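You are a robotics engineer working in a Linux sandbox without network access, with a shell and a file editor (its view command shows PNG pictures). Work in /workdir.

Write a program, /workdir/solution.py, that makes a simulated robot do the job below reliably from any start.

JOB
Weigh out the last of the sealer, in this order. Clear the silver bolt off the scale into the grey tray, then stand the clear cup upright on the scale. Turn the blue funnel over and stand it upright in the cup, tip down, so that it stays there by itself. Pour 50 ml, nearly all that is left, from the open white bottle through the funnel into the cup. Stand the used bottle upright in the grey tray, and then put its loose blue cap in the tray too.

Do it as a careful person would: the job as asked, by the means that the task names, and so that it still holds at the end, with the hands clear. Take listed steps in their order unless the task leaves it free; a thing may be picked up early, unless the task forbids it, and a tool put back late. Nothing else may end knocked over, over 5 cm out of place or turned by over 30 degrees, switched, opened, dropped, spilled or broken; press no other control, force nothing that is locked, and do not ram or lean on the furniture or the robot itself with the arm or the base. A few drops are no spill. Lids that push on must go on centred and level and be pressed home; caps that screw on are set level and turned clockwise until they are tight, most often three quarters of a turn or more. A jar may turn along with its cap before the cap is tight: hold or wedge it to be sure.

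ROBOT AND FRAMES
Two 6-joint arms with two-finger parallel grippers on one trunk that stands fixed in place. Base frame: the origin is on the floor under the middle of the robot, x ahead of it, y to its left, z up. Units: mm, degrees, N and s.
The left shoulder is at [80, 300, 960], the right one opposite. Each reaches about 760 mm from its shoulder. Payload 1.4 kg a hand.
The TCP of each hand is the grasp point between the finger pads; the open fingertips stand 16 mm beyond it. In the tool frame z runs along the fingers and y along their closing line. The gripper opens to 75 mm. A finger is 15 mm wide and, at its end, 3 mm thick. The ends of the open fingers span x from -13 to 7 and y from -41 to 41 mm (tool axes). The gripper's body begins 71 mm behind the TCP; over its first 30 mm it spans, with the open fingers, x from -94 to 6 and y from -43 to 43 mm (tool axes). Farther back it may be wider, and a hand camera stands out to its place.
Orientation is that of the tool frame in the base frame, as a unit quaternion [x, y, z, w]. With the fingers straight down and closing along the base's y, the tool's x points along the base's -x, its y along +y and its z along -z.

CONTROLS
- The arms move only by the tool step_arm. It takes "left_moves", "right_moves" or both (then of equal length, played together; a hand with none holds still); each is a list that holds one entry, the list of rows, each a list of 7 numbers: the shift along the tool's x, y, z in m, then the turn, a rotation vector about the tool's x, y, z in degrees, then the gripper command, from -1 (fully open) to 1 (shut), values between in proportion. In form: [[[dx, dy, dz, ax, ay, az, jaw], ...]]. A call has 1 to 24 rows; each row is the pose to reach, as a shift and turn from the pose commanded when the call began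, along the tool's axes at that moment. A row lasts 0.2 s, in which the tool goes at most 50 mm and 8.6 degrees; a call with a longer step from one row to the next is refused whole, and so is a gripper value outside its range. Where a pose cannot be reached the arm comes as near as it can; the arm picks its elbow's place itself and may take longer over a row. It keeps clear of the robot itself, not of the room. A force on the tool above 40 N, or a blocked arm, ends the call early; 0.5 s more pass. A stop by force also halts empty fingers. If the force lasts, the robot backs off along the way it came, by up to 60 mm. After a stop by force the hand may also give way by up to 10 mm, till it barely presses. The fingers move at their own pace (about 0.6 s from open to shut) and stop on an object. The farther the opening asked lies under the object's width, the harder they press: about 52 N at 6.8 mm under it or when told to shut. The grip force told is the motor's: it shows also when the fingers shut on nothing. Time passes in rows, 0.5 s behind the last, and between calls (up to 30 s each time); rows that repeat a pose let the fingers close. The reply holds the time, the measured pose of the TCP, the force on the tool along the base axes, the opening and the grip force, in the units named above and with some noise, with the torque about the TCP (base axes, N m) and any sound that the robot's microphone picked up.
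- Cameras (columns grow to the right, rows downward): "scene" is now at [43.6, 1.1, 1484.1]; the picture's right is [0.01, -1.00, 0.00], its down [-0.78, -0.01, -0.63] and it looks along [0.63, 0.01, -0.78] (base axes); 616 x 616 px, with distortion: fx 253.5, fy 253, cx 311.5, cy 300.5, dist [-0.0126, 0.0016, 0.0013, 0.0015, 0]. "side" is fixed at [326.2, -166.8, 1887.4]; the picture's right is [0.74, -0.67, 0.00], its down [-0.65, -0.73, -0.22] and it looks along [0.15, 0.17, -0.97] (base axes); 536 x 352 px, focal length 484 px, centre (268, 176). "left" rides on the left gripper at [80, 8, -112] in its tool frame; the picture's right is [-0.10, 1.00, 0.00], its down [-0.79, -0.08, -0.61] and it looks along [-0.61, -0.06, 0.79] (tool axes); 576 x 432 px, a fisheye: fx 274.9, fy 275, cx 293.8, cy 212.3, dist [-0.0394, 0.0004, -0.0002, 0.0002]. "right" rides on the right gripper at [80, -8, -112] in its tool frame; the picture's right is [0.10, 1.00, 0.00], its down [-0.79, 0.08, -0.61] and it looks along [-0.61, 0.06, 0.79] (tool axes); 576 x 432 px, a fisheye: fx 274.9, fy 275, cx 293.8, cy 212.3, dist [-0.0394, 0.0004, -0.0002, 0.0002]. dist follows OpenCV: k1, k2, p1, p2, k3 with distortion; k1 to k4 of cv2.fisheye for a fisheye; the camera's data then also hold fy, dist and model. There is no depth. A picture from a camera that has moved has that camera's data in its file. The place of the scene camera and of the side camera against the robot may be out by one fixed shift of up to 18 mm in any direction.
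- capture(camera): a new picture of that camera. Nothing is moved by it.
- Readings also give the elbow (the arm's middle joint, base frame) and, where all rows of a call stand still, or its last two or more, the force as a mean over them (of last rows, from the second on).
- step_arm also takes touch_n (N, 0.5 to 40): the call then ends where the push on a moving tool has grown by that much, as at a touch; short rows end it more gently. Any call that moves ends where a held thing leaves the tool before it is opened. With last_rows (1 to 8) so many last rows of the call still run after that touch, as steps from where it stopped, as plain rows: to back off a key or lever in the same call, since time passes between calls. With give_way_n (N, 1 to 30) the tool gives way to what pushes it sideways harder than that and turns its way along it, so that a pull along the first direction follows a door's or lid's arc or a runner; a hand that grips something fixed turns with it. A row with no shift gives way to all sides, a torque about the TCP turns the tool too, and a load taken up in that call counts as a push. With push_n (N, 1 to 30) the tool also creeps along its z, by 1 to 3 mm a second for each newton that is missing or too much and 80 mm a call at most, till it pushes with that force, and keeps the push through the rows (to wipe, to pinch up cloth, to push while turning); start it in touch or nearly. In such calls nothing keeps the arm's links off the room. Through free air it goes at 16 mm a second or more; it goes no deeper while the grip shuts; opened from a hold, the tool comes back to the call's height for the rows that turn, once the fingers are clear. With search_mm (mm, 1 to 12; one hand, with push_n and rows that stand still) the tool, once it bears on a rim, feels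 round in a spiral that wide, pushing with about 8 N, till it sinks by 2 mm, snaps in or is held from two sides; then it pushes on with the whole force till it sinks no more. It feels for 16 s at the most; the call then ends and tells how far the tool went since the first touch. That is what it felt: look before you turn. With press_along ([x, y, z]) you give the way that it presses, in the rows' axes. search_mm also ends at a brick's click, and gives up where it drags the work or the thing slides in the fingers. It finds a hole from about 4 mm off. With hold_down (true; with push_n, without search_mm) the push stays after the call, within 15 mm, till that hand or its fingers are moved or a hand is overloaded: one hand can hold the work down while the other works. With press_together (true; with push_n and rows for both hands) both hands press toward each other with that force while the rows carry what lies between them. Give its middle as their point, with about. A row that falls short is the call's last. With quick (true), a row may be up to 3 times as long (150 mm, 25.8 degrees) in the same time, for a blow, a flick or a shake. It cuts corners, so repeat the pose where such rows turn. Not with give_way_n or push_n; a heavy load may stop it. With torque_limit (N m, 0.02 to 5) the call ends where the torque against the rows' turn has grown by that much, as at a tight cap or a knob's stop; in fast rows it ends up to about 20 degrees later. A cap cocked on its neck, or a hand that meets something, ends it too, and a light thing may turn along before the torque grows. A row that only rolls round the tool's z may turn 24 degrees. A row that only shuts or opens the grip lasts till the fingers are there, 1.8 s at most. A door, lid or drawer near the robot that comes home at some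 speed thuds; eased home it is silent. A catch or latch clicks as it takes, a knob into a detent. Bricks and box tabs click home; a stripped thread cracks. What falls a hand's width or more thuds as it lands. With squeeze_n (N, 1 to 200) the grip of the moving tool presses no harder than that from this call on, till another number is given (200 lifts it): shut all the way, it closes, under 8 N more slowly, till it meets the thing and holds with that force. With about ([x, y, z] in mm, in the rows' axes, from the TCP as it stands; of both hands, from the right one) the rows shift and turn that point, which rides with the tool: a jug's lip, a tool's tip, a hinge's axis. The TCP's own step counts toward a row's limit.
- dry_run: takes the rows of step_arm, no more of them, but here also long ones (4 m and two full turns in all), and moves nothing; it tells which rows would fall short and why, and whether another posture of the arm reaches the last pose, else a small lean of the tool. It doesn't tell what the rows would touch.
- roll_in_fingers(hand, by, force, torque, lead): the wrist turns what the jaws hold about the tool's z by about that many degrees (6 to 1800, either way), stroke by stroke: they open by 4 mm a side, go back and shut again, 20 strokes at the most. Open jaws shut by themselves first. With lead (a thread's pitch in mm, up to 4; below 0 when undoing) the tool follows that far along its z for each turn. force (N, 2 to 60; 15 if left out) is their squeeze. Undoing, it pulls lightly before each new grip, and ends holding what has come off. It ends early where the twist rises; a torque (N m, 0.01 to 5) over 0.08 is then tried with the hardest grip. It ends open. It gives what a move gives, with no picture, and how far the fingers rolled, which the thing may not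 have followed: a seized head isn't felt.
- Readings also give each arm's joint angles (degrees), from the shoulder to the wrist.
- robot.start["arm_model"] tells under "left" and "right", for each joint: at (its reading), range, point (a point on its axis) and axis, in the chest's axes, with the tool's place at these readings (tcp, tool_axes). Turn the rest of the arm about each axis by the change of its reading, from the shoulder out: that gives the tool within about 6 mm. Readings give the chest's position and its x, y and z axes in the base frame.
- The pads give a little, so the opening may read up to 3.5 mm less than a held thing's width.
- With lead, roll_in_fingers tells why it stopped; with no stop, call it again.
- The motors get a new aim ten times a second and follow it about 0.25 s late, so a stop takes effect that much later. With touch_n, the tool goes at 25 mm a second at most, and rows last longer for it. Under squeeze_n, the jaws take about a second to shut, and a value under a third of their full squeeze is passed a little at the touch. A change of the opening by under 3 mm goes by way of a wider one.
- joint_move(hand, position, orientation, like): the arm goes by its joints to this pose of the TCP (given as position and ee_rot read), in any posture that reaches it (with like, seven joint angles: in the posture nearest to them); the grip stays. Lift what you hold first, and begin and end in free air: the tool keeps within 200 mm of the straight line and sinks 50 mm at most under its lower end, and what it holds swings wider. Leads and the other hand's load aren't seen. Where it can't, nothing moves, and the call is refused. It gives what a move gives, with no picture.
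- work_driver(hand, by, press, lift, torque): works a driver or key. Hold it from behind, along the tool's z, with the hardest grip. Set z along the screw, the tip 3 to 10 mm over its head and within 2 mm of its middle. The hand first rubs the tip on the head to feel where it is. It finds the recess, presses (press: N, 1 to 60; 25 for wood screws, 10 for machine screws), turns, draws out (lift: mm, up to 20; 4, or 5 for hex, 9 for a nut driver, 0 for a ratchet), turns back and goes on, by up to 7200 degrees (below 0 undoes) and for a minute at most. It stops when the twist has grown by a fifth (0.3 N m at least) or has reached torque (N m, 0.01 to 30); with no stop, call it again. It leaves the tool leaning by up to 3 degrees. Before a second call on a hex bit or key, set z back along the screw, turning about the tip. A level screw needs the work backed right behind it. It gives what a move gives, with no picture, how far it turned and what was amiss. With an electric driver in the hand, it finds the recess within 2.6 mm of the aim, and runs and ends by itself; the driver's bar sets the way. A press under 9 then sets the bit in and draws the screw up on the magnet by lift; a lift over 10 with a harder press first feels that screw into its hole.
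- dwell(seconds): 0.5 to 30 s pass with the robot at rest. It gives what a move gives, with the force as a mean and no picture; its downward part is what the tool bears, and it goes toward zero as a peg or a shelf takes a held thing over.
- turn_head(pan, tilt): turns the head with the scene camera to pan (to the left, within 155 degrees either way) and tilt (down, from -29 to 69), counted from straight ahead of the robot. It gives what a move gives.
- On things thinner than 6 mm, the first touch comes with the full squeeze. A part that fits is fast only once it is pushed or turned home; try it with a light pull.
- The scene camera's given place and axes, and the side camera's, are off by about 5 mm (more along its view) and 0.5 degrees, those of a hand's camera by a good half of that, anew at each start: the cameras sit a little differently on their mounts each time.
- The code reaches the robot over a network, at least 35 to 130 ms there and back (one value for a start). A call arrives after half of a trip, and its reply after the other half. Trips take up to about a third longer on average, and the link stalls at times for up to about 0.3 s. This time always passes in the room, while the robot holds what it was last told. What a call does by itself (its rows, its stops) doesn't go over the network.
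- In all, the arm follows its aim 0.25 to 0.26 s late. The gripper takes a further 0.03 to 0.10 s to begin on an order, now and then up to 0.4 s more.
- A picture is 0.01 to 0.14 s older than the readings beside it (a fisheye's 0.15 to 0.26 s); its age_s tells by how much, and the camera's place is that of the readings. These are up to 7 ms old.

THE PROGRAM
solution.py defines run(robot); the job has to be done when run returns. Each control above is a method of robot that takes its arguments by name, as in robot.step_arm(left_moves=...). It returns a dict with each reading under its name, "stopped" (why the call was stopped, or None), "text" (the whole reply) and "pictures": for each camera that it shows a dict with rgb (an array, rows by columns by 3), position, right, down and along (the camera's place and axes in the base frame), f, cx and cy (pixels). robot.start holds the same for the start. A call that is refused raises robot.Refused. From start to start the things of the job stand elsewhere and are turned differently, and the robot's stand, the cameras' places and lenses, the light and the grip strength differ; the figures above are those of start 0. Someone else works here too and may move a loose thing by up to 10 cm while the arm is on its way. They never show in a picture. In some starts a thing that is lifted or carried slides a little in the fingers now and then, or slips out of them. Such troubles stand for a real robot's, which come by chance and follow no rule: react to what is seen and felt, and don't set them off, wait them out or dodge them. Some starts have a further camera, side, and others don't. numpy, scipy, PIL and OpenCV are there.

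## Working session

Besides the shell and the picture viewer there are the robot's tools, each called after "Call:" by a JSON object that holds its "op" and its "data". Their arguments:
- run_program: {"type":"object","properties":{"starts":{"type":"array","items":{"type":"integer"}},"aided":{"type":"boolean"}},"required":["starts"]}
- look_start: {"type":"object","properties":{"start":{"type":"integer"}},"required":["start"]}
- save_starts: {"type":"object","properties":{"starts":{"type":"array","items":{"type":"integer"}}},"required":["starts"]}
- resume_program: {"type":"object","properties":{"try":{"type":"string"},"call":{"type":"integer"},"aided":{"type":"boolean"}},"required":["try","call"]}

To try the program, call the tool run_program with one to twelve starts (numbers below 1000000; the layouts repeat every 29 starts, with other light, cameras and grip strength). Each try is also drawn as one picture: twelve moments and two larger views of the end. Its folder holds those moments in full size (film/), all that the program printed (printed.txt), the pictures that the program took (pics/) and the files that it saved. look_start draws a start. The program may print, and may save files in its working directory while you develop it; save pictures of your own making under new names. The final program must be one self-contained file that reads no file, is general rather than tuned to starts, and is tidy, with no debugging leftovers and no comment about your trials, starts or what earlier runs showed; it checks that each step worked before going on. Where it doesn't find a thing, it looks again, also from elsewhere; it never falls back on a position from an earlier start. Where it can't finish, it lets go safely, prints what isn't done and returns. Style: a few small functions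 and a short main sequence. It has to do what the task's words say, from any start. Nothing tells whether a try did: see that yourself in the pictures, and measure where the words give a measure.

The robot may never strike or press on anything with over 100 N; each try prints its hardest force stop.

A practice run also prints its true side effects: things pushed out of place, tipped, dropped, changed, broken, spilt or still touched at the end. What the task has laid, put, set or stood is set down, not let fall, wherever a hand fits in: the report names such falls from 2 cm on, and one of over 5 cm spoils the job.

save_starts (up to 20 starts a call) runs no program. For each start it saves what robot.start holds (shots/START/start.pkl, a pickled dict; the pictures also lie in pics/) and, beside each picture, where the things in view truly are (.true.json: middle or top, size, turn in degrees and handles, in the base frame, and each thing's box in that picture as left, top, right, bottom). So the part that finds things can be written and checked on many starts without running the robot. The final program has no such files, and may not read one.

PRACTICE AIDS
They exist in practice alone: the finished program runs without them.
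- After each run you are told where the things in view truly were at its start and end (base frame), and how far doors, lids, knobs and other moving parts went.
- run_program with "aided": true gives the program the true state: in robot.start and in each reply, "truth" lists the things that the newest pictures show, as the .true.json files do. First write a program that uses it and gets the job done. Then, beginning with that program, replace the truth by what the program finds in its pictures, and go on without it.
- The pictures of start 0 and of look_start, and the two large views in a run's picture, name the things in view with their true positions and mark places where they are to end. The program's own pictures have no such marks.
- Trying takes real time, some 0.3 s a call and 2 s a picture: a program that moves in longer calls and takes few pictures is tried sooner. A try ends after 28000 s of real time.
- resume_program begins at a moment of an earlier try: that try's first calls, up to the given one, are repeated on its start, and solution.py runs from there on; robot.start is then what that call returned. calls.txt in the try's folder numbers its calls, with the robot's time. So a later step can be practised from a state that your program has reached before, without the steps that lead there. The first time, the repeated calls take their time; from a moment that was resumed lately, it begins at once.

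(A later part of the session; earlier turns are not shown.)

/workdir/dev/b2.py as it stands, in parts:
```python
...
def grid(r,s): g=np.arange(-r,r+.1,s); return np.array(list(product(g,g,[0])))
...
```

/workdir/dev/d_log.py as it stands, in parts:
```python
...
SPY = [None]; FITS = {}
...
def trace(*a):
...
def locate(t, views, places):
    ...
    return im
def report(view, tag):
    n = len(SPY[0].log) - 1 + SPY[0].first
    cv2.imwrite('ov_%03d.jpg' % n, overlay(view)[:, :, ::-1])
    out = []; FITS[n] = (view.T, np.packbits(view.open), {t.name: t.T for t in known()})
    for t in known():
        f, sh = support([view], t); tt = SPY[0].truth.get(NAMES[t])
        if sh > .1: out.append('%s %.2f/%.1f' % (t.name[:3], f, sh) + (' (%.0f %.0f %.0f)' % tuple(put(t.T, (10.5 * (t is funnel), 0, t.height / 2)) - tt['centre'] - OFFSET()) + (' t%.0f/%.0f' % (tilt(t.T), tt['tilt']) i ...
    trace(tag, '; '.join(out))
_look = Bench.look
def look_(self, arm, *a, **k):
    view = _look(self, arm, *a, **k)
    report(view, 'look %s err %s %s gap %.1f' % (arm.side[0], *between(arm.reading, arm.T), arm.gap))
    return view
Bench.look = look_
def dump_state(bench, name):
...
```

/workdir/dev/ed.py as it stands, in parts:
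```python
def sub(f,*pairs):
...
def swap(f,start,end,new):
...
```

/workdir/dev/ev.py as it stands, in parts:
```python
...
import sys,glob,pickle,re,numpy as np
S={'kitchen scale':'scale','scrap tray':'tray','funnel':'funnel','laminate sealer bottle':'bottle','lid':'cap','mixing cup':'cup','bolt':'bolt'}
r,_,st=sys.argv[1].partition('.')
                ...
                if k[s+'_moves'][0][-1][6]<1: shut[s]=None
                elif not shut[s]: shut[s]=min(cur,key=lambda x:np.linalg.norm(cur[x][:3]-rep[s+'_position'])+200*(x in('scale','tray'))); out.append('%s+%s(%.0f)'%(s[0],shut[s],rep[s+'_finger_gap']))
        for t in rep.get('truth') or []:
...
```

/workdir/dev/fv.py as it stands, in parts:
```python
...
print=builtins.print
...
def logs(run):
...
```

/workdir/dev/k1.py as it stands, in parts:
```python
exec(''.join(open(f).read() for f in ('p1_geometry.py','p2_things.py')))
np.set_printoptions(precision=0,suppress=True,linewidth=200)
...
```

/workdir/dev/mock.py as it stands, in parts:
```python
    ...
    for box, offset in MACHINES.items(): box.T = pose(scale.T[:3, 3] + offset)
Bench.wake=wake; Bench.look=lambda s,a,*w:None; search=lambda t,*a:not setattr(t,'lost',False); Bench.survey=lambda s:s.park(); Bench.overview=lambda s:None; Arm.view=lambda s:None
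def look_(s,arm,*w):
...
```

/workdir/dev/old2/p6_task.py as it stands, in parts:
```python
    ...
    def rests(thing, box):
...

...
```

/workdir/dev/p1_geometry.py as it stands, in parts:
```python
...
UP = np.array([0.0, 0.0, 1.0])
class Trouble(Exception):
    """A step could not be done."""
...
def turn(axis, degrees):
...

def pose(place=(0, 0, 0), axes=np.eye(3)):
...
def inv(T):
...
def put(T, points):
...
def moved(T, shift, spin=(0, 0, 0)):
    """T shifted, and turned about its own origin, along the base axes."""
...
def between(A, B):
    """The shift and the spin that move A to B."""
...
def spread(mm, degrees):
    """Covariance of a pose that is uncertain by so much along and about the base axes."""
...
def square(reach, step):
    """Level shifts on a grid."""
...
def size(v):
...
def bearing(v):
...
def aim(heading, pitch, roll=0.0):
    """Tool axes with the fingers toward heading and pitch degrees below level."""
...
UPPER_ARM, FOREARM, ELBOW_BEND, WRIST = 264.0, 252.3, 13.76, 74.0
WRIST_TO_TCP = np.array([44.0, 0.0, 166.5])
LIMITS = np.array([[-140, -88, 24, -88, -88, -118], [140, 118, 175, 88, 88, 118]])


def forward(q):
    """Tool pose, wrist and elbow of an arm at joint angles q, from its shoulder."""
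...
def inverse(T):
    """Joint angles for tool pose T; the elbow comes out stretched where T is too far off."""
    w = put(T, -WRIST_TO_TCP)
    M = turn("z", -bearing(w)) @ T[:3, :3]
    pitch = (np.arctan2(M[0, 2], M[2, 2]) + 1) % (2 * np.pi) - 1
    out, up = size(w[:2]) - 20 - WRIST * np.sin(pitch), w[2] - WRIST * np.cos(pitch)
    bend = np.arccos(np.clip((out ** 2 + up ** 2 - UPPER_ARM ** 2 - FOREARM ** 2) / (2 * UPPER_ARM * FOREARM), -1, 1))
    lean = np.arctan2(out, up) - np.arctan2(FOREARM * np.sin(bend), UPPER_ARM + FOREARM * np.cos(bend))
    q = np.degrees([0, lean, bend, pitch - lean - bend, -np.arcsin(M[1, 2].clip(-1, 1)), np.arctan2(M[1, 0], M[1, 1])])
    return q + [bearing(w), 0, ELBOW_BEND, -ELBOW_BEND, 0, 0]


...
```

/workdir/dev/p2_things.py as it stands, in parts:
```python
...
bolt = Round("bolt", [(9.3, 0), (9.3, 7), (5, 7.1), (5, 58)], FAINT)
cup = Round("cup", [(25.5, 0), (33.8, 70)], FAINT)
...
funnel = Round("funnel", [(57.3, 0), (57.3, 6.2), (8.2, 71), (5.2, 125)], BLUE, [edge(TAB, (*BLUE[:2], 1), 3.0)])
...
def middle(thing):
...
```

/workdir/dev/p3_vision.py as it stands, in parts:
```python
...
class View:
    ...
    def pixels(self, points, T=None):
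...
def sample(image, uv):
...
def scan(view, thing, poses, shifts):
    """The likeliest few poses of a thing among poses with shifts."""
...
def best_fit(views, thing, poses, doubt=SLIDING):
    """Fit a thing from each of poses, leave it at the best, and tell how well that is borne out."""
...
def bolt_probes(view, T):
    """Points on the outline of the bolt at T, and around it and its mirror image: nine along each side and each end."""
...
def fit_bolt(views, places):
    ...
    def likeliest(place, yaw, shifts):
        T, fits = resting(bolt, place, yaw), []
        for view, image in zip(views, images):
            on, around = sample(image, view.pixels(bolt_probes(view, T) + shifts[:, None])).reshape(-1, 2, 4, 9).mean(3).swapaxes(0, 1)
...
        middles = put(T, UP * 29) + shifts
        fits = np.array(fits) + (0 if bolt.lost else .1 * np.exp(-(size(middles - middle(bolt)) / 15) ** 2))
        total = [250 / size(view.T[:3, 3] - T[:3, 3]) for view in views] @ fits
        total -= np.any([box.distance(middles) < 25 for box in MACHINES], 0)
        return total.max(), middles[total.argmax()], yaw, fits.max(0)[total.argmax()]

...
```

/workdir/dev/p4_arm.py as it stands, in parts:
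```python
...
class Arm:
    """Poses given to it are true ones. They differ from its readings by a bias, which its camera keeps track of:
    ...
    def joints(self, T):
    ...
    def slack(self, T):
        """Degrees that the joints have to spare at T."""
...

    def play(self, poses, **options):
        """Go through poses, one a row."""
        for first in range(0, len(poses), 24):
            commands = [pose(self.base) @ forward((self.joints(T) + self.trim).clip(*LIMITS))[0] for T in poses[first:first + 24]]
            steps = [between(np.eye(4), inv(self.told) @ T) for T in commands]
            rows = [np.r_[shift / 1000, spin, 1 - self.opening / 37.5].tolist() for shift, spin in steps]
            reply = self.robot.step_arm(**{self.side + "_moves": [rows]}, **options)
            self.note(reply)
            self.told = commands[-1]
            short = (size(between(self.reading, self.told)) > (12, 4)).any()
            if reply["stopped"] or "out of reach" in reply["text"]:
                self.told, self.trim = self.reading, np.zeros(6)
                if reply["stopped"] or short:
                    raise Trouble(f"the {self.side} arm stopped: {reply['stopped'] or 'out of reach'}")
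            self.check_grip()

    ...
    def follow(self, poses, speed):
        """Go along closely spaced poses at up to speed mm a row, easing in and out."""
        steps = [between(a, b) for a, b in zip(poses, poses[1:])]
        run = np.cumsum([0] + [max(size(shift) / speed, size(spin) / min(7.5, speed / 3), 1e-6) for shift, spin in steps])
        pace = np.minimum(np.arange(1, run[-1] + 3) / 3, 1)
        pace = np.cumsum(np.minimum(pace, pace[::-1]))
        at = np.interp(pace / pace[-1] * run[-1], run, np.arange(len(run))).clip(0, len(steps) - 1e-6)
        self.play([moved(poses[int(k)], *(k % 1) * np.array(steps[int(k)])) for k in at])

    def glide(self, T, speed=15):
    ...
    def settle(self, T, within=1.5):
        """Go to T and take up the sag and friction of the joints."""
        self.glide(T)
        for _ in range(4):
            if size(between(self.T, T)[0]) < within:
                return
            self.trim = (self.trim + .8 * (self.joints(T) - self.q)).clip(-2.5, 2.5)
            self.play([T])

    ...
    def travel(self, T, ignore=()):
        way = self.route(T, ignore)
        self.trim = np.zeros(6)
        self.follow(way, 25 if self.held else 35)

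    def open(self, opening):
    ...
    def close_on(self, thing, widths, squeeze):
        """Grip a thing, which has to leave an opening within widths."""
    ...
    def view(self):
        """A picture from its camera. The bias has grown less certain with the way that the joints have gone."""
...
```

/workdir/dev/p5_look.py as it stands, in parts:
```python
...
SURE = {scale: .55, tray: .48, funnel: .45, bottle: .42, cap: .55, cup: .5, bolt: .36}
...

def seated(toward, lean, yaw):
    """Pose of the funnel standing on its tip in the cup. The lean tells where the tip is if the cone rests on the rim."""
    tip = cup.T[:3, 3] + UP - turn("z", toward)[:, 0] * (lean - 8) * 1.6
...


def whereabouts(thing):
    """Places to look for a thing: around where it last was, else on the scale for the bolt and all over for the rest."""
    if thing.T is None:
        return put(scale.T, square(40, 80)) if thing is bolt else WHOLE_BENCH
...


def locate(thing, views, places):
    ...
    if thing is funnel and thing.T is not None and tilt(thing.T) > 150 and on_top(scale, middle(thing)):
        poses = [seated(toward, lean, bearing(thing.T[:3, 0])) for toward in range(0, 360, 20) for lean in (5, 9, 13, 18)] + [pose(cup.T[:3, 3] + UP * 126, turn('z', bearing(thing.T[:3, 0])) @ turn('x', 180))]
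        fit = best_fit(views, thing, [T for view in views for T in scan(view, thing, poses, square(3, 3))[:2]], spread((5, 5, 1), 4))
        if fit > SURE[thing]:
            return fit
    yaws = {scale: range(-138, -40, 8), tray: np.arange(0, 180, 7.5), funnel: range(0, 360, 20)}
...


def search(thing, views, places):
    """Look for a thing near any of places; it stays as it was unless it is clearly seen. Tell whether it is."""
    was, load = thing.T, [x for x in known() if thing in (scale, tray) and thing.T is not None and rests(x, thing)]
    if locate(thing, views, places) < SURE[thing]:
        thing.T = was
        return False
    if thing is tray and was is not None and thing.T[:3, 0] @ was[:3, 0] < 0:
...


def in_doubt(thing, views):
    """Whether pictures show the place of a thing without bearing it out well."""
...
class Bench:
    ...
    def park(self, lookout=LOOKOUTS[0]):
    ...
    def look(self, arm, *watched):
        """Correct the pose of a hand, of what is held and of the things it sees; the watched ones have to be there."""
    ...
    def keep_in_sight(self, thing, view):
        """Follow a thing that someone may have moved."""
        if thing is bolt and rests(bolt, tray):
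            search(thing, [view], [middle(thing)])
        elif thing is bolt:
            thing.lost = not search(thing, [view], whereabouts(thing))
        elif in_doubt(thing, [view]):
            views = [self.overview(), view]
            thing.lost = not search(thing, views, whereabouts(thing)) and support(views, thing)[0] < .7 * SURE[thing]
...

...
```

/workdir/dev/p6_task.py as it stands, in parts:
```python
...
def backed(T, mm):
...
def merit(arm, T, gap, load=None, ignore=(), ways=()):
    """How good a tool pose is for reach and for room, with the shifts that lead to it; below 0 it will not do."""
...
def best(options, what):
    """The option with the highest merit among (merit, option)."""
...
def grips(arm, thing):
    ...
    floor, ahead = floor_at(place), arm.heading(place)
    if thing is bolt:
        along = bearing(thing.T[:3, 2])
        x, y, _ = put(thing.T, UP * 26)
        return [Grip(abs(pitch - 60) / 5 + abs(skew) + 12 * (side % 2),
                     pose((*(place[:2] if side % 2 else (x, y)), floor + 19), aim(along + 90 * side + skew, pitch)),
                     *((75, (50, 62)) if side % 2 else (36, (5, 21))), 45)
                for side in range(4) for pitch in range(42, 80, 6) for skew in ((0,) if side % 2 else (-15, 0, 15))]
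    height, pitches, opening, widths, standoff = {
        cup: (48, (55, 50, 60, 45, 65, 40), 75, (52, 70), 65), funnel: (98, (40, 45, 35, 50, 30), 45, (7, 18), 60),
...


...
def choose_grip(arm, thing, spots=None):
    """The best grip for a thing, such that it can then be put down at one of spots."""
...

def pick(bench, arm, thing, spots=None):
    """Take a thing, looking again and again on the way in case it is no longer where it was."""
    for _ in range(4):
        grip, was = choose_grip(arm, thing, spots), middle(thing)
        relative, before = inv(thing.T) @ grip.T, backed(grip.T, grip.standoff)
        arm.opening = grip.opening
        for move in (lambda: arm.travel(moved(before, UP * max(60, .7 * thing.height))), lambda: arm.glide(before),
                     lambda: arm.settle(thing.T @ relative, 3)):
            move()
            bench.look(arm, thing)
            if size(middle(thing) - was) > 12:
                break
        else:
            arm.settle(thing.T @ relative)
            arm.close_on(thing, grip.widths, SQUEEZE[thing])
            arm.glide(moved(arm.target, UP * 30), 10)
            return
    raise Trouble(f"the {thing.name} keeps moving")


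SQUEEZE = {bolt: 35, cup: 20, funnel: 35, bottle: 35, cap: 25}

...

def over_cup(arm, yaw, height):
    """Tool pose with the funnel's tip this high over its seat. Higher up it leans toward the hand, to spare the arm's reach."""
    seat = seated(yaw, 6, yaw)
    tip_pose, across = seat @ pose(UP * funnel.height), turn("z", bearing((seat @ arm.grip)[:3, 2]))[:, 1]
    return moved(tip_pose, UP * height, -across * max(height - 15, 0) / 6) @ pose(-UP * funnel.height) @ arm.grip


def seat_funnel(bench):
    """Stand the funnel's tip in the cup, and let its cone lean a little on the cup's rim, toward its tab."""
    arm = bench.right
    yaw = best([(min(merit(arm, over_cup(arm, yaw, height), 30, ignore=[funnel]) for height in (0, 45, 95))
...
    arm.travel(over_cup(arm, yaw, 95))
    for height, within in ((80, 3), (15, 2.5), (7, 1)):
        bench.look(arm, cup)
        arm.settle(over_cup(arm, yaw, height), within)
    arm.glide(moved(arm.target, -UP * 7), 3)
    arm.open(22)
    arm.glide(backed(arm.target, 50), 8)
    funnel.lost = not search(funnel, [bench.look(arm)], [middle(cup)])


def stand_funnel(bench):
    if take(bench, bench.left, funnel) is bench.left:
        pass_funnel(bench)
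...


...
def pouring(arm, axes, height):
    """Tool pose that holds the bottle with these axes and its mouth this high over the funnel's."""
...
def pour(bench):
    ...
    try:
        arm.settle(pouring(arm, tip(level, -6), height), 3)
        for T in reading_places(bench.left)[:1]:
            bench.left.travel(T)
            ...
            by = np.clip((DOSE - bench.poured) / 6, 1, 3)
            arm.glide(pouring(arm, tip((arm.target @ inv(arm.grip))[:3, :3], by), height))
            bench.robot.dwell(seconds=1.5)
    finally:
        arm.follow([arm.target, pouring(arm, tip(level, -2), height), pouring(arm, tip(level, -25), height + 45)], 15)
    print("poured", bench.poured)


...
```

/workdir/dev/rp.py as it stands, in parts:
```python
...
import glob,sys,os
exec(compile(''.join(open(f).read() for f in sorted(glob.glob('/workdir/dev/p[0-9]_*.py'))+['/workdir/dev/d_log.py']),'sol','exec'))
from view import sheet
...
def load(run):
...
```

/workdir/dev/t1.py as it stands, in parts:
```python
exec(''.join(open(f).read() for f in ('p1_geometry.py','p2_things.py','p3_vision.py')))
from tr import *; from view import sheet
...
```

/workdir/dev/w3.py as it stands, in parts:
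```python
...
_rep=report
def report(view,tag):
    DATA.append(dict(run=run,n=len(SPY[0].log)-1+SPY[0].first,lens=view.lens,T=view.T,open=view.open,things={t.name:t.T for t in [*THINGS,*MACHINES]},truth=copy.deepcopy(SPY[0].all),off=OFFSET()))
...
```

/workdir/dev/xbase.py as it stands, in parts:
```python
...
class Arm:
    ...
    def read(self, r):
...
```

```bash
cd /workdir/dev; cat > j1.py <<'EOF'
exec(open('fv.py').read())
def walk(run,side):
    L,first,F,tr=logs(run); st=L[0][2]; base=np.add(st["chest position"], [*st["arm_model"][side]["point"][0][:2], 0])
    rd=lambda r:pose(r[side+'_position'],Rotation.from_quat(r[side+'_ee_rot']).as_matrix()); told=rd(st); t=0
    for i,(n,k,r) in enumerate(L,first):
        if side+'_moves' in k:
            rows=np.array(k[side+'_moves'][0]); Ts=[told@moved(np.eye(4),x[:3]*1000,x[3:6]) for x in rows]; qs=np.array([inverse(pose(-base)@T) for T in [told]+Ts]); told=Ts[-1]
            yield i,len(rows),r['clock']-t,qs,inverse(pose(-base)@rd(r)),between(told,rd(r)),r
            if r['stopped'] or 'out of reach' in r['text']: told=rd(r)
        elif 'clock' in r and n=='dwell': yield i,0,0,inverse(pose(-base)@told)[None],inverse(pose(-base)@rd(r)),between(told,rd(r)),r
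        t=r.get('clock',t)
if sys.argv[0]=='j1.py':
  run,side,a,b=sys.argv[1:]
  for i,n,dt,qs,q,e,r in walk(run,side):
    if int(a)<=i<=int(b): print(i,n,'%.1fs'%dt,'cmd',qs[-1].round(),'got',q.round(),'maxdq',abs(np.diff(qs,axis=0)).max(initial=0).round(),e[0].round(),r[side+'_ft_force'],r['text'].split('clock')[0][:100].strip())
EOF
python3 j1.py 11.2 right 197 203; python3 j1.py 11.2 right 284 299;  python3 j1.py 11.18 right 180 188
```

```text
197 15 5.1s cmd [ 38.  54.  40.  38.  47. -35.] got [ 38.  54.  41.  38.  46. -34.] maxdq 12.0 [-0. -0. -4.] [-7.1, -7.5, -2.9] 
198 0 0.0s cmd [ 38.  54.  40.  38.  47. -35.] got [ 38.  54.  41.  38.  46. -34.] maxdq 0.0 [-0. -0. -4.] [-6.8, -6.7, -2.6] 
200 6 2.2s cmd [ 40.  60.  40.  33.  59. -50.] got [ 39.  59.  41.  32.  58. -50.] maxdq 4.0 [ 1. -1. -5.] [1.4, 0.2, -0.8] 
201 1 0.8s cmd [ 40.  60.  39.  33.  60. -50.] got [ 40.  60.  40.  34.  59. -49.] maxdq 1.0 [-0. -1. -4.] [0.7, 2.0, 0.6] 
203 0 0.0s cmd [ 40.  60.  39.  33.  60. -50.] got [ 40.  60.  40.  34.  59. -49.] maxdq 0.0 [-0. -1. -5.] [-0.8, -1.7, -0.1] 
285 0 0.0s cmd [ 41.  61.  43.  16.  71. -78.] got [ 41.  62.  43.  17.  70. -77.] maxdq 0.0 [  2.   2. -13.] [4.8, 4.7, -1.5] 
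287 0 0.0s cmd [ 41.  61.  43.  16.  71. -78.] got [ 41.  62.  43.  17.  70. -77.] maxdq 0.0 [  2.   2. -13.] [4.5, 4.9, -0.9] 
289 0 0.0s cmd [ 41.  61.  43.  16.  71. -78.] got [ 41.  62.  43.  17.  70. -77.] maxdq 0.0 [  2.   2. -13.] [4.6, 5.2, 1.3] 
292 0 0.0s cmd [ 41.  61.  43.  16.  71. -78.] got [ 41.  62.  43.  17.  70. -77.] maxdq 0.0 [  2.   2. -13.] [4.1, 4.1, -1.0] 
294 10 3.3s cmd [ 39.  68.  24.  55.  51. -33.] got [ 39.  68.  25.  54.  52. -33.] maxdq 8.0 [-1. -0.  1.] [-7.4, -6.8, -1.6] 
298 18 5.1s cmd [ 8. 39. 81. -2.  1.  4.] got [ 9. 39. 80. -0.  1.  3.] maxdq 5.0 [-1.  1.  5.] [2.6, 0.8, 1.7] 
299 0 0.0s cmd [ 8. 39. 81. -2.  1.  4.] got [ 9. 39. 81. -1.  1.  3.] maxdq 0.0 [-1.  1.  4.] [-0.3, 0.5, 1.9] 
180 20 5.8s cmd [ 31.  63.  31.  15. -10. -73.] got [ 31.  63.  32.  16.  -9. -72.] maxdq 9.0 [-2. -3. -8.] [-14.1, -9.2, -3.6] 
181 0 0.0s cmd [ 31.  63.  31.  15. -10. -73.] got [ 31.  63.  32.  16. -10. -72.] maxdq 0.0 [-2. -3. -8.] [-7.8, -6.0, -2.5] 
183 6 2.2s cmd [ 32.  58.  54. -12.  -5. -87.] got [ 32.  59.  54. -11.  -5. -87.] maxdq 7.0 [  0.  -0. -29.] [8.6, 4.5, -0.6] 
184 1 0.8s cmd [ 32.  56.  55. -14.  -5. -88.] got [ 32.  58.  54. -12.  -5. -87.] maxdq 2.0 [  2.  -1. -34.] [-0.8, -1.6, -2.5] 
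185 1 0.7s cmd [ 32.  56.  55. -15.  -4. -88.] got [ 32.  58.  55. -12.  -5. -87.] maxdq 1.0 [  3.  -1. -36.] [8.9, 5.2, -2.9] 
186 1 0.8s cmd [ 32.  55.  55. -15.  -4. -88.] got [ 32.  58.  54. -12.  -5. -88.] maxdq 0.0 [  3.  -1. -34.] [5.9, 3.4, -2.8] 
188 0 0.0s cmd [ 32.  55.  55. -15.  -4. -88.] got [ 32.  58.  54. -12.  -5. -88.] maxdq 0.0 [  2.  -0. -34.] [5.5, 2.1, -2.2] 
```

```bash
cd /workdir/dev; cat > j2.py <<'EOF'
exec(open('j1.py').read())
np.set_printoptions(precision=2,suppress=True,linewidth=200)
def heights(q):
    T,w,e=forward(q); return np.array([e[2],w[2],put(T,-WRIST_TO_TCP)[2],put(T,(-44,0,-66))[2],T[2,3]])
def G(q): return np.array([(heights(q+e*.01)-heights(q))/np.radians(.01) for e in np.eye(6)])/1000
D=[]
for run in '11.0 11.1 11.2 11.9 11.18 11.7'.split():
  for side in ('left','right'):
    last=None; sg=np.zeros(6); L,first,F,tr=logs(run)
    for i,n,dt,qs,q,e,r in walk(run,side):
        if n:
            d=qs[-1]-qs[max(-4,-len(qs))]; sg=np.where(abs(d)>1.,np.sign(d),np.nan)
        else: sg=sg
        if r['stopped']: continue
        b=tr[i]['laminate sealer bottle']; load=size(np.array(b['centre'])-r[side+'_position'])<45 and r[side+'_finger_gap']<70
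        D.append((run,side,i,n,q,q-qs[-1],sg.copy(),load,e[0],G(q)))
pickle.dump(D,open('/tmp/sag.pkl','wb'))
import matplotlib; matplotlib.use('Agg'); import matplotlib.pyplot as plt
f,ax=plt.subplots(2,3,figsize=(15,8))
for j,a in enumerate(ax.flat):
    for s,c in ((1,'r'),(-1,'b'),(0,'g')):
      for ld,m in ((0,'.'),(1,'x')):
        P=np.array([(d[9][j,3] if j else d[4][0],d[5][j]) for d in D if d[3] and np.nan_to_num(d[6][j])==s and d[7]==ld])
        if len(P): a.plot(*P.T,c+m,ms=4)
    a.set_title(str(j)); a.grid()
plt.tight_layout(); plt.savefig('/workdir/dev/a.png')
EOF
python3 j2.py && echo ok
```

```text
Traceback (most recent call last):
  File "/workdir/dev/j2.py", line 18, in <module>
    import matplotlib; matplotlib.use('Agg'); import matplotlib.pyplot as plt
    ^^^^^^^^^^^^^^^^^
ModuleNotFoundError: No module named 'matplotlib'
```

```bash
cd /workdir/dev; cat > j3.py <<'EOF'
import pickle,numpy as np
np.set_printoptions(precision=2,suppress=True,linewidth=200)
D=pickle.load(open('/tmp/sag.pkl','rb'))
for j in range(6):
    S=[d for d in D if d[3] and np.isfinite(d[6][j])]; y=np.array([d[5][j] for d in S])
    for name,f in (('fric',lambda d:[1,d[6][j]]),('grav',lambda d:[1,d[6][j],d[9][j,4],d[9][j,4]*d[7]]),('full',lambda d:[1,d[6][j],*d[9][j],d[9][j,4]*d[7]])):
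        A=np.array([f(d) for d in S]); w=np.linalg.solve(A.T@A+1e-4*np.eye(A.shape[1]),A.T@y); r=y-A@w
        print(j,name,len(y),w,'rms %.2f max %.2f'%(r.std(),abs(r).max()))
for d in sorted(D,key=lambda d:-np.linalg.norm(d[8]))[::1]:
    if d[3]>2 and np.linalg.norm(d[8])>13: print(d[0],d[1],d[2],d[4].round(),d[5],d[6],d[7],d[8].round())
EOF
python3 j3.py | head -50
```

```text
0 fric 202 [-0.05 -0.26] rms 0.16 max 0.68
0 grav 202 [-0.05 -0.26  0.    0.  ] rms 0.16 max 0.68
0 full 202 [-0.05 -0.26  0.    0.    0.    0.    0.    0.  ] rms 0.16 max 0.68
1 fric 378 [ 0.08 -0.63] rms 0.36 max 1.67
1 grav 378 [-0.31 -0.67 -0.86 -0.3 ] rms 0.35 max 1.66
1 full 378 [ -0.14  -0.67  -1.45 -11.66  27.41 -18.     2.87  -0.35] rms 0.33 max 1.60
2 fric 462 [-0.01 -0.46] rms 0.48 max 3.55
2 grav 462 [ 0.08 -0.46  0.31 -0.37] rms 0.48 max 3.55
2 full 462 [  0.61  -0.45   0.    14.43 -26.45  18.7   -4.77  -0.17] rms 0.47 max 3.46
3 fric 501 [ 0.22 -0.45] rms 0.52 max 2.15
3 grav 501 [-0.   -0.4  -1.08 -4.67] rms 0.43 max 2.04
3 full 501 [-0.12 -0.39  0.    0.   -4.6  -1.16  0.73 -4.48] rms 0.43 max 2.05
4 fric 224 [-0.14 -0.45] rms 0.30 max 1.12
4 grav 224 [-0.04 -0.37 -1.55 -4.84] rms 0.21 max 1.07
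4 full 224 [-0.04 -0.37  0.    0.    0.   -2.07  0.03 -5.37] rms 0.21 max 1.08
5 fric 264 [ 0.06 -0.38] rms 0.23 max 0.82
5 grav 264 [ 0.01 -0.34 -0.1  -6.29] rms 0.20 max 0.68
5 full 264 [ 0.01 -0.34  0.    0.   -0.   -0.   -0.1  -6.29] rms 0.20 max 0.68
11.18 right 192 [ 32.  57.  56. -15.  -4. -90.] [-0.23  2.04 -0.34  2.16 -0.72  0.55] [nan nan  1. -1. nan -1.] True [  3.   1. -32.]
11.18 right 198 [ 32.  56.  58. -18.  -4. -92.] [-0.15  1.94 -0.37  2.26 -0.47  0.69] [nan nan  1. -1. nan -1.] True [  3.   1. -31.]
11.18 right 204 [ 33.  56.  59. -20.  -3. -94.] [-0.11  1.83  0.04  1.74 -0.31  0.65] [nan nan nan -1. nan -1.] True [  3.   1. -31.]
11.18 right 210 [ 33.  56.  59. -22.  -2. -97.] [-0.08  1.68 -0.19  2.26 -0.05  0.57] [nan nan nan -1. nan -1.] True [  3.   1. -29.]
11.18 right 183 [ 32.  59.  54. -11.  -5. -87.] [-0.1   1.81 -0.28  1.96 -0.24  0.75] [nan nan  1. -1.  1. -1.] True [  0.  -0. -29.]
11.18 right 223 [  33.   56.   59.  -24.   -2. -100.] [-0.09  1.38 -0.15  1.99 -0.18  0.5 ] [nan nan nan -1. nan -1.] True [  3.   1. -24.]
11.9 right 311 [ 41.  52.  53.  25.  39. -78.] [-0.58  1.64 -0.43  1.67 -1.21  0.48] [nan nan nan -1.  1. -1.] True [  2.  -3. -20.]
11.18 right 306 [  33.   56.   61.  -28.   -2. -103.] [ 0.08  1.17 -0.12  1.41  0.06  0.66] [nan nan  1. -1. nan nan] True [  2.   2. -20.]
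11.0 right 165 [ 37.  52.  58.  12.  52. -71.] [-0.32  1.76 -0.88  2.12 -1.02  1.18] [nan nan nan -1.  1. -1.] True [  3.  -0. -18.]
11.9 right 317 [ 41.  52.  54.  23.  41. -81.] [-0.55  1.58 -0.54  1.52 -1.12  0.33] [nan nan  1. -1.  1. -1.] True [  3.  -3. -18.]
11.18 right 251 [  33.   56.   60.  -27.   -2. -102.] [-0.13  0.8   0.04  1.76 -0.38  0.48] [nan nan nan -1. nan -1.] True [  2.   1. -18.]
11.18 right 316 [  33.   56.   61.  -29.   -2. -103.] [-0.02  1.01 -0.12  1.37 -0.05  0.72] [nan nan nan nan nan nan] True [  3.   1. -18.]
11.9 right 323 [ 41.  52.  54.  22.  43. -83.] [-0.57  1.82 -1.23  2.2  -0.89  0.69] [nan nan  1. -1.  1. -1.] True [  3.  -3. -17.]
11.9 right 338 [ 41.  51.  56.  18.  45. -87.] [-0.62  1.46 -0.36  1.21 -0.77  0.51] [nan nan  1. -1.  1. -1.] True [  4.  -4. -17.]
11.18 right 59 [ 29.  62.  47.  30. -28. -24.] [ 0.02  1.53  0.06  0.27  0.03 -0.01] [nan nan -1.  1. nan nan] False [ -3.  -2. -17.]
11.9 right 375 [ 42.  50.  58.  14.  46. -91.] [-0.53  1.4   0.03  0.38 -0.81 -0.08] [nan nan  1. -1.  1. -1.] True [  4.  -2. -16.]
11.18 right 326 [  33.   56.   61.  -30.   -2. -105.] [-0.01  0.94 -0.23  1.59 -0.03  0.53] [nan nan nan nan nan nan] True [  3.   1. -17.]
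11.0 right 171 [ 38.  51.  59.   9.  54. -75.] [-0.32  1.34 -0.19  1.54 -0.84  0.63] [nan nan nan -1.  1. -1.] True [  2.  -1. -17.]
11.18 right 336 [  33.   56.   61.  -30.   -2. -105.] [-0.06  0.74  0.18  1.33 -0.14  0.78] [nan nan nan nan nan nan] True [  2.   1. -17.]
11.1 right 26 [39. 56. 53. 42. 16. 26.] [0.17 1.38 0.33 0.08 0.56 0.07] [nan nan -1.  1. nan nan] False [ -3.  -3. -15.]
11.18 right 354 [ -1.  36.  73.  15. -18.  -8.] [ 0.02  1.37 -0.33  1.36  0.14 -0.23] [nan -1.  1. -1. nan nan] True [ -2.  -0. -15.]
11.18 right 177 [ 14.  -3. 153. -34.  -3.   2.] [ 0.18  0.89  1.03  0.29  0.1  -0.18] [nan -1. -1.  1. nan nan] True [ -7.  -1. -13.]
11.2 right 194 [ 14.  -7. 156. -31.   1.   5.] [-0.03  0.77  0.94  0.68  0.09  0.13] [nan -1. -1.  1. nan nan] True [ -7.  -2. -13.]
11.9 right 295 [ 14.   7. 142. -27.  -2.  -0.] [-0.38  1.31  0.1   1.23  0.13 -0.22] [nan -1. -1.  1. nan nan] True [ -5.  -5. -14.]
11.7 left 27 [-18.  44.  73.  34.  -2.  -7.] [-0.18  1.22  0.62 -0.13  0.16 -0.2 ] [nan -1. -1.  1. nan nan] False [ -5.  -1. -14.]
11.9 right 385 [ 42.  50.  59.  13.  48. -93.] [-0.62  1.21 -0.19  0.59 -0.83  0.16] [nan nan nan -1.  1. -1.] True [  5.  -3. -14.]
11.0 right 309 [-1. 62. 39. 49. -1. -1.] [ 0.14  1.46 -0.27  0.7   0.22  0.5 ] [nan -1.  1. -1. -1. -1.] False [ -4.   1. -14.]
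11.9 right 474 [ 42.  49.  61.   9.  49. -97.] [-0.52  1.21 -0.28  0.84 -0.78  0.58] [nan nan nan -1. nan -1.] True [  4.  -2. -14.]
11.9 right 422 [ 42.  49.  60.  11.  48. -95.] [-0.52  1.3  -0.36  0.8  -0.64  0.23] [nan nan  1. -1. nan -1.] True [  4.  -3. -14.]
11.0 right 150 [  8.   1. 147. -31.  -0.  -1.] [0.28 0.99 0.51 0.87 0.52 0.06] [nan -1. -1.  1. nan nan] True [ -6.  -0. -13.]
11.2 left 129 [-5. 25. 99.  1. -0. -2.] [-0.11  1.27  0.23  0.19  0.04 -0.09] [nan -1. -1.  1. nan nan] False [ -2.  -1. -14.]
11.0 right 177 [ 38.  51.  60.   7.  55. -79.] [-0.33  0.9   0.02  1.15 -0.96  0.85] [nan nan nan -1.  1. -1.] True [  2.  -1. -13.]
```

```bash
cd /workdir/dev; cat > j4.py <<'EOF'
import pickle,numpy as np
np.set_printoptions(precision=2,suppress=True,linewidth=200)
D=pickle.load(open('/tmp/sag.pkl','rb'))
for j in range(6):
    S=[d for d in D if d[3] and np.isfinite(d[6][j])]; y=np.array([d[5][j] for d in S])
    f=lambda d:[1,d[6][j],d[6][j]*abs(d[9][j,3]),d[9][j,4],d[9][j,4]*d[7]]
    A=np.array([f(d) for d in S]); w=np.linalg.solve(A.T@A+1e-4*np.eye(A.shape[1]),A.T@y); r=y-A@w
    print(j,w,'raw %.2f rms %.2f p95 %.2f'%(np.sqrt((y**2).mean()),r.std(),np.percentile(abs(r),95)))
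    p=A@w; K=[(d[0],d[1]) for d in S]
    print('    factor',np.array([ (p[m]@y[m])/(p[m]@p[m]) for k in sorted(set(K)) for m in [np.array([x==k for x in K])]]))
# creep between a move and the dwell after it
for j in range(6):
    P=np.array([(a[5][j],b[5][j]) for a,b in zip(D,D[1:]) if a[3]>2 and not b[3] and b[2]==a[2]+1]); print(j,'after dwell',P[:,0]@P[:,1]/(P[:,0]@P[:,0]))
EOF
python3 j4.py; python3 j1.py 11.1 right 114 126 | cut -c1-150
```

```text
0 [-0.05 -0.26  0.    0.    0.  ] raw 0.31 rms 0.16 p95 0.32
    factor [0.99 0.94 0.73 1.01 0.97 0.91 1.04 1.05 1.38 1.02 1.02 1.16]
1 [-0.13 -0.15 -1.18 -0.56 -0.44] raw 0.73 rms 0.32 p95 0.65
    factor [1.   1.01 1.07 0.95 0.93 1.08 1.06 0.74 1.07 1.34 1.04 0.98]
2 [ 0.06 -0.07 -1.15  0.23 -0.4 ] raw 0.67 rms 0.48 p95 0.96
    factor [0.91 0.78 1.08 1.06 1.08 0.96 1.09 1.06 1.53 0.7  1.16 0.92]
3 [-0.   -0.39 -0.04 -1.07 -4.67] raw 0.75 rms 0.43 p95 0.87
    factor [1.01 1.13 1.14 0.85 1.06 1.   0.75 0.94 1.21 0.64 0.86 1.15]
4 [-0.03 -0.24 -5.21 -0.45 -4.86] raw 0.58 rms 0.19 p95 0.37
    factor [0.98 1.   0.74 1.07 0.96 1.17 1.08 0.99 1.29 0.81 0.94 1.05]
5 [ 0.01 -0.34  0.   -0.1  -6.29] raw 0.46 rms 0.20 p95 0.42
    factor [0.84 1.12 1.02 1.09 0.8  0.95 1.21 1.01 1.04 0.82 1.12 0.82]
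0 after dwell 0.9628928468572039
1 after dwell 0.9970623049957966
2 after dwell 0.9305905468353762
3 after dwell 0.9782023576518374
4 after dwell 0.9943339165221954
5 after dwell 0.9823855557179059
114 3 1.7s cmd [ 35.  25.  85.  17. -16. -60.] got [ 35.  25.  86.  17. -16. -60.] maxdq 2.0 [-2. -2.  1.] [-4.9, -2.8, -1.5] 
115 1 0.9s cmd [ 35.  26.  84.  18. -16. -60.] got [ 35.  25.  85.  17. -16. -60.] maxdq 1.0 [-1. -3.  0.] [-8.0, -4.6, -3.1] 
116 0 0.0s cmd [ 35.  26.  84.  18. -16. -60.] got [ 35.  25.  86.  17. -16. -60.] maxdq 0.0 [-2. -3.  0.] [-4.9, -3.1, -2.4] 
118 7 2.5s cmd [ 37.  40.  69.  30. -13. -61.] got [ 37.  39.  70.  30. -13. -61.] maxdq 3.0 [-1. -3.  1.] [-10.0, -6.7, -1.8] 
119 0 0.0s cmd [ 37.  40.  69.  30. -13. -61.] got [ 37.  39.  70.  29. -13. -61.] maxdq 0.0 [-1. -2.  1.] [-5.8, -3.6, -1.1] 
121 3 1.7s cmd [ 37.  40.  71.  28. -14. -61.] got [ 37.  39.  71.  29. -13. -61.] maxdq 1.0 [ 0. -2.  7.] [0.3, -0.5, 1.8] 
122 1 0.8s cmd [ 37.  40.  72.  27. -14. -61.] got [ 37.  39.  72.  28. -13. -61.] maxdq 1.0 [ 0. -2.  5.] [0.8, 0.5, 1.1] 
123 5 1.7s cmd [ 37.  40.  73.  26. -14. -61.] got [ 37.  39.  73.  26. -13. -61.] maxdq 0.0 [ 1. -0. 10.] [2.7, 2.3, 2.9] 
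124 1 1.0s cmd [ 37.  40.  73.  26. -14. -61.] got [ 37.  39.  73.  26. -13. -61.] maxdq 0.0 [ 2. -1.  9.] [0.5, 0.6, 2.2] 
125 9 2.5s cmd [ 36.  31.  79.  29. -14. -62.] got [ 36.  32.  79.  28. -14. -62.] maxdq 1.0 [ 1.  3. -6.] [0.5, 1.1, -1.9] 
126 0 0.0s cmd [ 36.  31.  79.  29. -14. -62.] got [ 36.  32.  79.  28. -14. -62.] maxdq 0.0 [ 1.  3. -6.] [3.2, 3.1, 0.2] 
```

```bash
cd /workdir/dev; export OMP_NUM_THREADS=1; python3 - <<'EOF'
from ed import *
sub('p1_geometry.py',"/ (2 * UPPER_ARM * FOREARM), -1, 1))","/ (2 * UPPER_ARM * FOREARM), -1, .985))",
"the elbow comes out stretched where T is too far off","the elbow comes out just past its limit where T is too far off",
"[140, 118, 175, 88, 88, 118]])\n","[140, 118, 175, 88, 88, 118]])\nFRICTION = np.array([.25, .65, .42, .4, .35, .33])  # degrees by which a joint trails its command\n")
sub('p4_arm.py',"""    def play(self, poses, **options):
        \"\"\"Go through poses, one a row.\"\"\"
        for first in range(0, len(poses), 24):
            commands = [pose(self.base) @ forward((self.joints(T) + self.trim).clip(*LIMITS))[0] for T in poses[first:first + 24]]
""","""    def commands(self, poses):
        \"\"\"What to command for poses: each joint is led by its friction in the way that it goes.\"\"\"
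        qs = [self.joints(T) for T in poses]
        for q, step in zip(qs, np.gradient(qs, axis=0) if qs[1:] else [0]):
            lack = (FRICTION - np.sign(step) * self.trim).clip(0, FRICTION)
            self.trim = self.trim + np.clip(3 * step, -lack, lack)
            yield pose(self.base) @ forward((q + self.trim).clip(*LIMITS))[0]

    def play(self, poses, **options):
        \"\"\"Go through poses, one a row.\"\"\"
        for first in range(0, len(poses), 24):
            commands = list(self.commands(poses[first:first + 24]))
""",
"size(spin) / min(7.5, speed / 3)","size(spin) / min(6.5, speed / 3)",
"""            self.trim = (self.trim + .8 * (self.joints(T) - self.q)).clip(-2.5, 2.5)
""","""            miss = self.joints(T) - self.q
            lead = np.maximum(np.sign(miss) * (self.trim + miss), .6 * FRICTION).clip(0, 2.5)
            self.trim = np.where(abs(miss) > .08, np.sign(miss) * lead, self.trim)
""",
"""        self.trim = np.zeros(6)
        self.follow(way, 25 if self.held else 35)""","""        self.trim = self.trim.clip(-FRICTION, FRICTION)
        self.follow(way, 25 if self.held else 33)""")
sub('p3_vision.py',"""            on, around = sample(image, view.pixels(bolt_probes(view, T) + shifts[:, None])).reshape(-1, 2, 4, 9).mean(3).swapaxes(0, 1)
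            fits.append((on - around) @ (.12, .12, .08, .08) + .1 * (on - around)[:, :2].min(1))
""","""            on, around = sample(image, view.pixels(bolt_probes(view, T) + shifts[:, None])).reshape(-1, 2, 4, 9).swapaxes(0, 1)
            contrast = (on - around - .3 * abs(on + around)).mean(2)
            fits.append(contrast @ (.12, .12, .08, .08) + .1 * contrast[:, :2].min(1))
""","""        fits = np.array(fits) + (0 if bolt.lost else .1 * np.exp(-(size(middles - middle(bolt)) / 15) ** 2))
        total = [250 / size(view.T[:3, 3] - T[:3, 3]) for view in views] @ fits
""","""        total = np.dot([250 / size(view.T[:3, 3] - T[:3, 3]) for view in views], fits)
        total += 0 if bolt.lost else .08 * np.exp(-(size(middles - middle(bolt)) / 15) ** 2)
""","fits.max(0)[","np.max(fits, 0)[")
sub('p5_look.py',"""    if locate(thing, views, places) < SURE[thing]:
        thing.T = was
""","""    fit = locate(thing, views, places)
    expected = was is not None and size(middle(thing) - put(was, UP * thing.height / 2)) < 15
    if fit < SURE[thing] * (.7 if expected else 1):
        thing.T = was
""",
"""        if thing is bolt and rests(bolt, tray):
            search(thing, [view], [middle(thing)])
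        elif thing is bolt:
            thing.lost = not search(thing, [view], whereabouts(thing))
        elif in_doubt(thing, [view]):
""","""        if thing is bolt:
            sight = view.T[:3, 3] - middle(bolt)
            if rests(bolt, tray):
                search(bolt, [view], [middle(bolt)])
            elif sight[2] > .45 * size(sight):
                bolt.lost = not search(bolt, [view], whereabouts(bolt))
        elif in_doubt(thing, [view]):
""")
swap('p5_look.py','def seated','def whereabouts','''def seated(yaw, lean=0, toward=0):
    """Pose of the funnel on its tip in the cup. From a lean of 7.5 degrees on, its cone rests on the rim."""
    tip = cup.T[:3, 3] + UP * (3.5 + lean / 10) - turn("z", toward)[:, 0] * max(lean - 7.5, 0) * 1.8
    return pose(tip, turn("z", toward) @ turn("y", lean) @ turn("z", yaw - toward) @ turn("x", 180)) @ pose(-UP * funnel.height)


''')
swap('p5_look.py','        poses = [seated(toward','        if fit > SURE','''        poses = [seated(bearing(thing.T[:3, 0]), lean, toward) for lean in (1, 8, 13, 18) for toward in range(0, 360, 20)]
        fit = best_fit(views, thing, [T for view in views for T in scan(view, thing, poses, square(6, 3))[:2]], spread((5, 5, 1), 4))
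''')
sub('p5_look.py',"        if fit > SURE[thing]:\n            return fit","        if fit > .8 * SURE[thing]:\n            return fit")
swap('p6_task.py','def pick','SQUEEZE =','''def pick(bench, arm, thing, spots=None):
    """Take a thing, looking again and again on the way in case it is no longer where it was."""
    for _ in range(5):
        grip, place, axis = choose_grip(arm, thing, spots), middle(thing), thing.T[:3, 2]
        arm.opening, before = grip.opening, backed(grip.T, grip.standoff)
        for move, T in ((arm.travel, moved(before, UP * max(80, .7 * thing.height))), (arm.glide, before), (arm.glide, backed(grip.T, 6))):
            move(moved(T, middle(thing) - place))
            bench.look(arm, thing)
            if size(middle(thing) - place) > 12 or size(np.cross(axis, thing.T[:3, 2])) > .15:
                break
        else:
            arm.settle(moved(grip.T, middle(thing) - place))
            arm.close_on(thing, grip.widths, SQUEEZE[thing])
            arm.glide(moved(arm.target, UP * 30), 10)
            return
    raise Trouble(f"the {thing.name} keeps moving")


''')
sub('p6_task.py',"floor + 19), aim(along","floor + 17.5), aim(along")
swap('p6_task.py','def over_cup','def stand_funnel','''def over_cup(arm, yaw, height):
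    """Tool pose with the funnel's tip this high over its seat. Higher up it leans toward the hand, to spare the arm's reach."""
    across = turn("z", bearing((seated(yaw) @ arm.grip)[:3, 2]))[:, 1]
    spout = moved(seated(yaw) @ pose(UP * funnel.height), UP * height, -across * max(height - 15, 0) / 6)
    return spout @ pose(-UP * funnel.height) @ arm.grip


def seat_funnel(bench):
    """Stand the funnel on its tip in the middle of the cup."""
    arm = bench.right
    yaw = best([(min(merit(arm, over_cup(arm, yaw, height), 50, ignore=[funnel]) for height in (0, 45, 95))
                 + arm.slack(over_cup(arm, yaw, 0)) / 10, yaw) for yaw in range(0, 360, 5)], "to put the funnel in the cup")
    arm.travel(over_cup(arm, yaw, 95))
    for height, within in ((80, 3), (15, 2.5), (5, 1)):
        bench.look(arm, cup)
        arm.settle(over_cup(arm, yaw, height), within)
    arm.glide(over_cup(arm, yaw, 0), 3)
    arm.open(16)
    arm.open(50)
    arm.glide(backed(arm.target, 50), 8)
    funnel.lost = True


''')
sub('p6_task.py',"""        arm.settle(pouring(arm, tip(level, -6), height), 3)
""","""        for lift in (25, 0):
            arm.settle(pouring(arm, tip(level, -6), height + lift), 4)
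""","arm.glide(pouring(arm, tip((arm.target @ inv(arm.grip))[:3, :3], by), height))","arm.settle(pouring(arm, tip((arm.target @ inv(arm.grip))[:3, :3], by), height), 7)",
"pouring(arm, tip(level, -2), height), pouring(arm, tip(level, -25), height + 45)], 15)","pouring(arm, tip(level, -2), height + 15), pouring(arm, tip(level, -25), height + 45)], 15)")
sub('mock.py',"Bench.survey=lambda s:s.park()","Bench.survey=lambda s:(s.park(),setattr(funnel,'lost',False))")
sub('d_log.py',"""    view = _look(self, arm, *a, **k)
    report(view, 'look %s err %s %s gap %.1f' % (arm.side[0], *between(arm.reading, arm.T), arm.gap))
    return view
""","""    LAST[:] = []
    try: return _look(self, arm, *a, **k)
    finally:
        if LAST: report(LAST[0], 'look %s err %s %s gap %.1f' % (arm.side[0], *between(arm.reading, arm.T), arm.gap), LAST[1])
LAST = []; _unveil = Arm.unveil
def unveil_(s, view): LAST[:] = view, len(SPY[0].log) - 1 + SPY[0].first; return _unveil(s, view)
Arm.unveil = unveil_
_settle = Arm.settle
def settle_(s, T, *a):
    n = len(SPY[0].log); _settle(s, T, *a); trace('settle', a, len(SPY[0].log) - n, *between(T, s.T))
Arm.settle = settle_
_follow = Arm.follow
def follow_(s, P, *a): _follow(s, P, *a); trace('moved', *between(P[-1], s.T))
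Arm.follow = follow_
""","""def report(view, tag):
    n = len(SPY[0].log) - 1 + SPY[0].first
""","def report(view, tag, n):\n")
EOF
sed -i 's/def report(view,tag):/def report(view,tag,n=0):/' w3.py
(timeout 550 python3 w5.py 0 > /tmp/a.txt 2>&1; timeout 300 python3 w7.py 0 >> /tmp/a.txt 2>&1 &); timeout 550 python3 w5.py 1; timeout 300 python3 w7.py 1; sleep 6; cat /tmp/a.txt
```

```text
10.34 W 0.88(1,-1,-4) 11@220 0.86(2,0,-1) 14@178 0.77(-1,1,-1) 24@241 0.74(-1,-5,-1) 27@194 0.63(1,-3,2)
10.37 W 0.61(0,0,179) 11@214 0.75(2,2,2) 14@177 0.67(1,2,2) 24@223 0.78(2,1,-1) 27@182 0.72(-1,1,2)
10.39 W 0.74(-3,-2,6) 11@218 0.80(-1,-1,0) 14@174 0.26(-45,6,165) 24@239 0.80(-1,0,0) 27@193 0.66(-3,1,3)
10.41 W 0.52(-5,-2,179) 11@235 0.67(-2,2,5) 14@198 0.69(-3,2,5) 24@240 0.67(-1,1,2) 27@194 0.70(-1,1,2)
10.43 W 0.76(-2,-1,178) 11@233 0.76(-2,1,1) 14@191 0.74(-1,1,1) 24@233 0.86(-0,-0,1) 27@187 0.83(-1,1,1)
10.45 W 0.88(-1,2,4) 11@209 0.75(-0,2,7) 14@179 0.53(0,4,7) 24@241 0.92(2,-0,1) 27@191 0.86(2,-0,1)
10.34 W 0.22[24. -5.] 11 0.17 14 0.16 24 0.17 27 0.18
10.37 W 0.24[ 1. 16.] 11 0.16 14 -0.18 24 0.17 27 -0.13
10.39 W 0.26[ 17. -12.] 11 0.20 14 0.17 24 0.40[162. 123.] 27 0.20
10.41 W 0.18[-123. -180.] 11 0.22 14 0.26 24 0.17 27 0.19
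10.43 W 0.31[108. 109.] 11 0.13 14 0.22 24 0.19 27 0.18
10.45 W 0.16[-121. -178.] 11 0.18 14 0.11 24 0.25 27 0.17
10.33 W 0.33(-2,-3,3) 11@217 0.48(-5,3,0) 14@177 0.47(-7,2,-3) 24@222 0.40(1,-0,3) 27@179 0.48(0,0,3)
10.35 W 0.93(-1,-1,1) 11@235 0.87(2,1,1) 14@191 0.81(0,1,1) 24@237 0.69(1,-4,4) 27@191 0.63(1,-3,4)
10.38 W 0.50(6,-4,10) 18@220 0.71(6,-0,1) 21@182 0.66(4,0,1)
10.40 W 0.42(-3,0,174) 11@225 0.66(-2,0,3) 14@184 0.59(-1,-1,-0) 24@240 0.69(-1,1,3) 27@192 0.64(-1,0,3)
10.42 W 0.82(-2,-0,-1) 11@227 0.85(1,-2,-1) 14@187 0.88(1,-3,-4) 24@238 0.87(-1,0,2) 27@195 0.85(-2,1,2)
10.44 W 0.84(2,2,-1) 11@247 0.81(-1,0,2) 14@201 0.81(-3,0,2) 24@231 0.84(0,3,2) 27@183 0.82(0,2,8)
10.33 W 0.23[-87.  69.] 11 0.14 14 0.15 24 0.15 27 0.15
10.35 W 0.20[25. -9.] 11 0.18 14 0.15 24 0.17 27 0.25
10.38 W 0.23[-60.  40.] 18 0.17 21 0.12
10.40 W 0.24[  74. -164.] 11 0.21 14 0.19 24 0.22 27 0.28
10.42 W 0.29[-7. 94.] 11 0.24 14 0.19 24 0.30 27 0.14
10.44 W 0.25[22.  8.] 11 0.25 14 0.15 24 0.18 27 0.18
```

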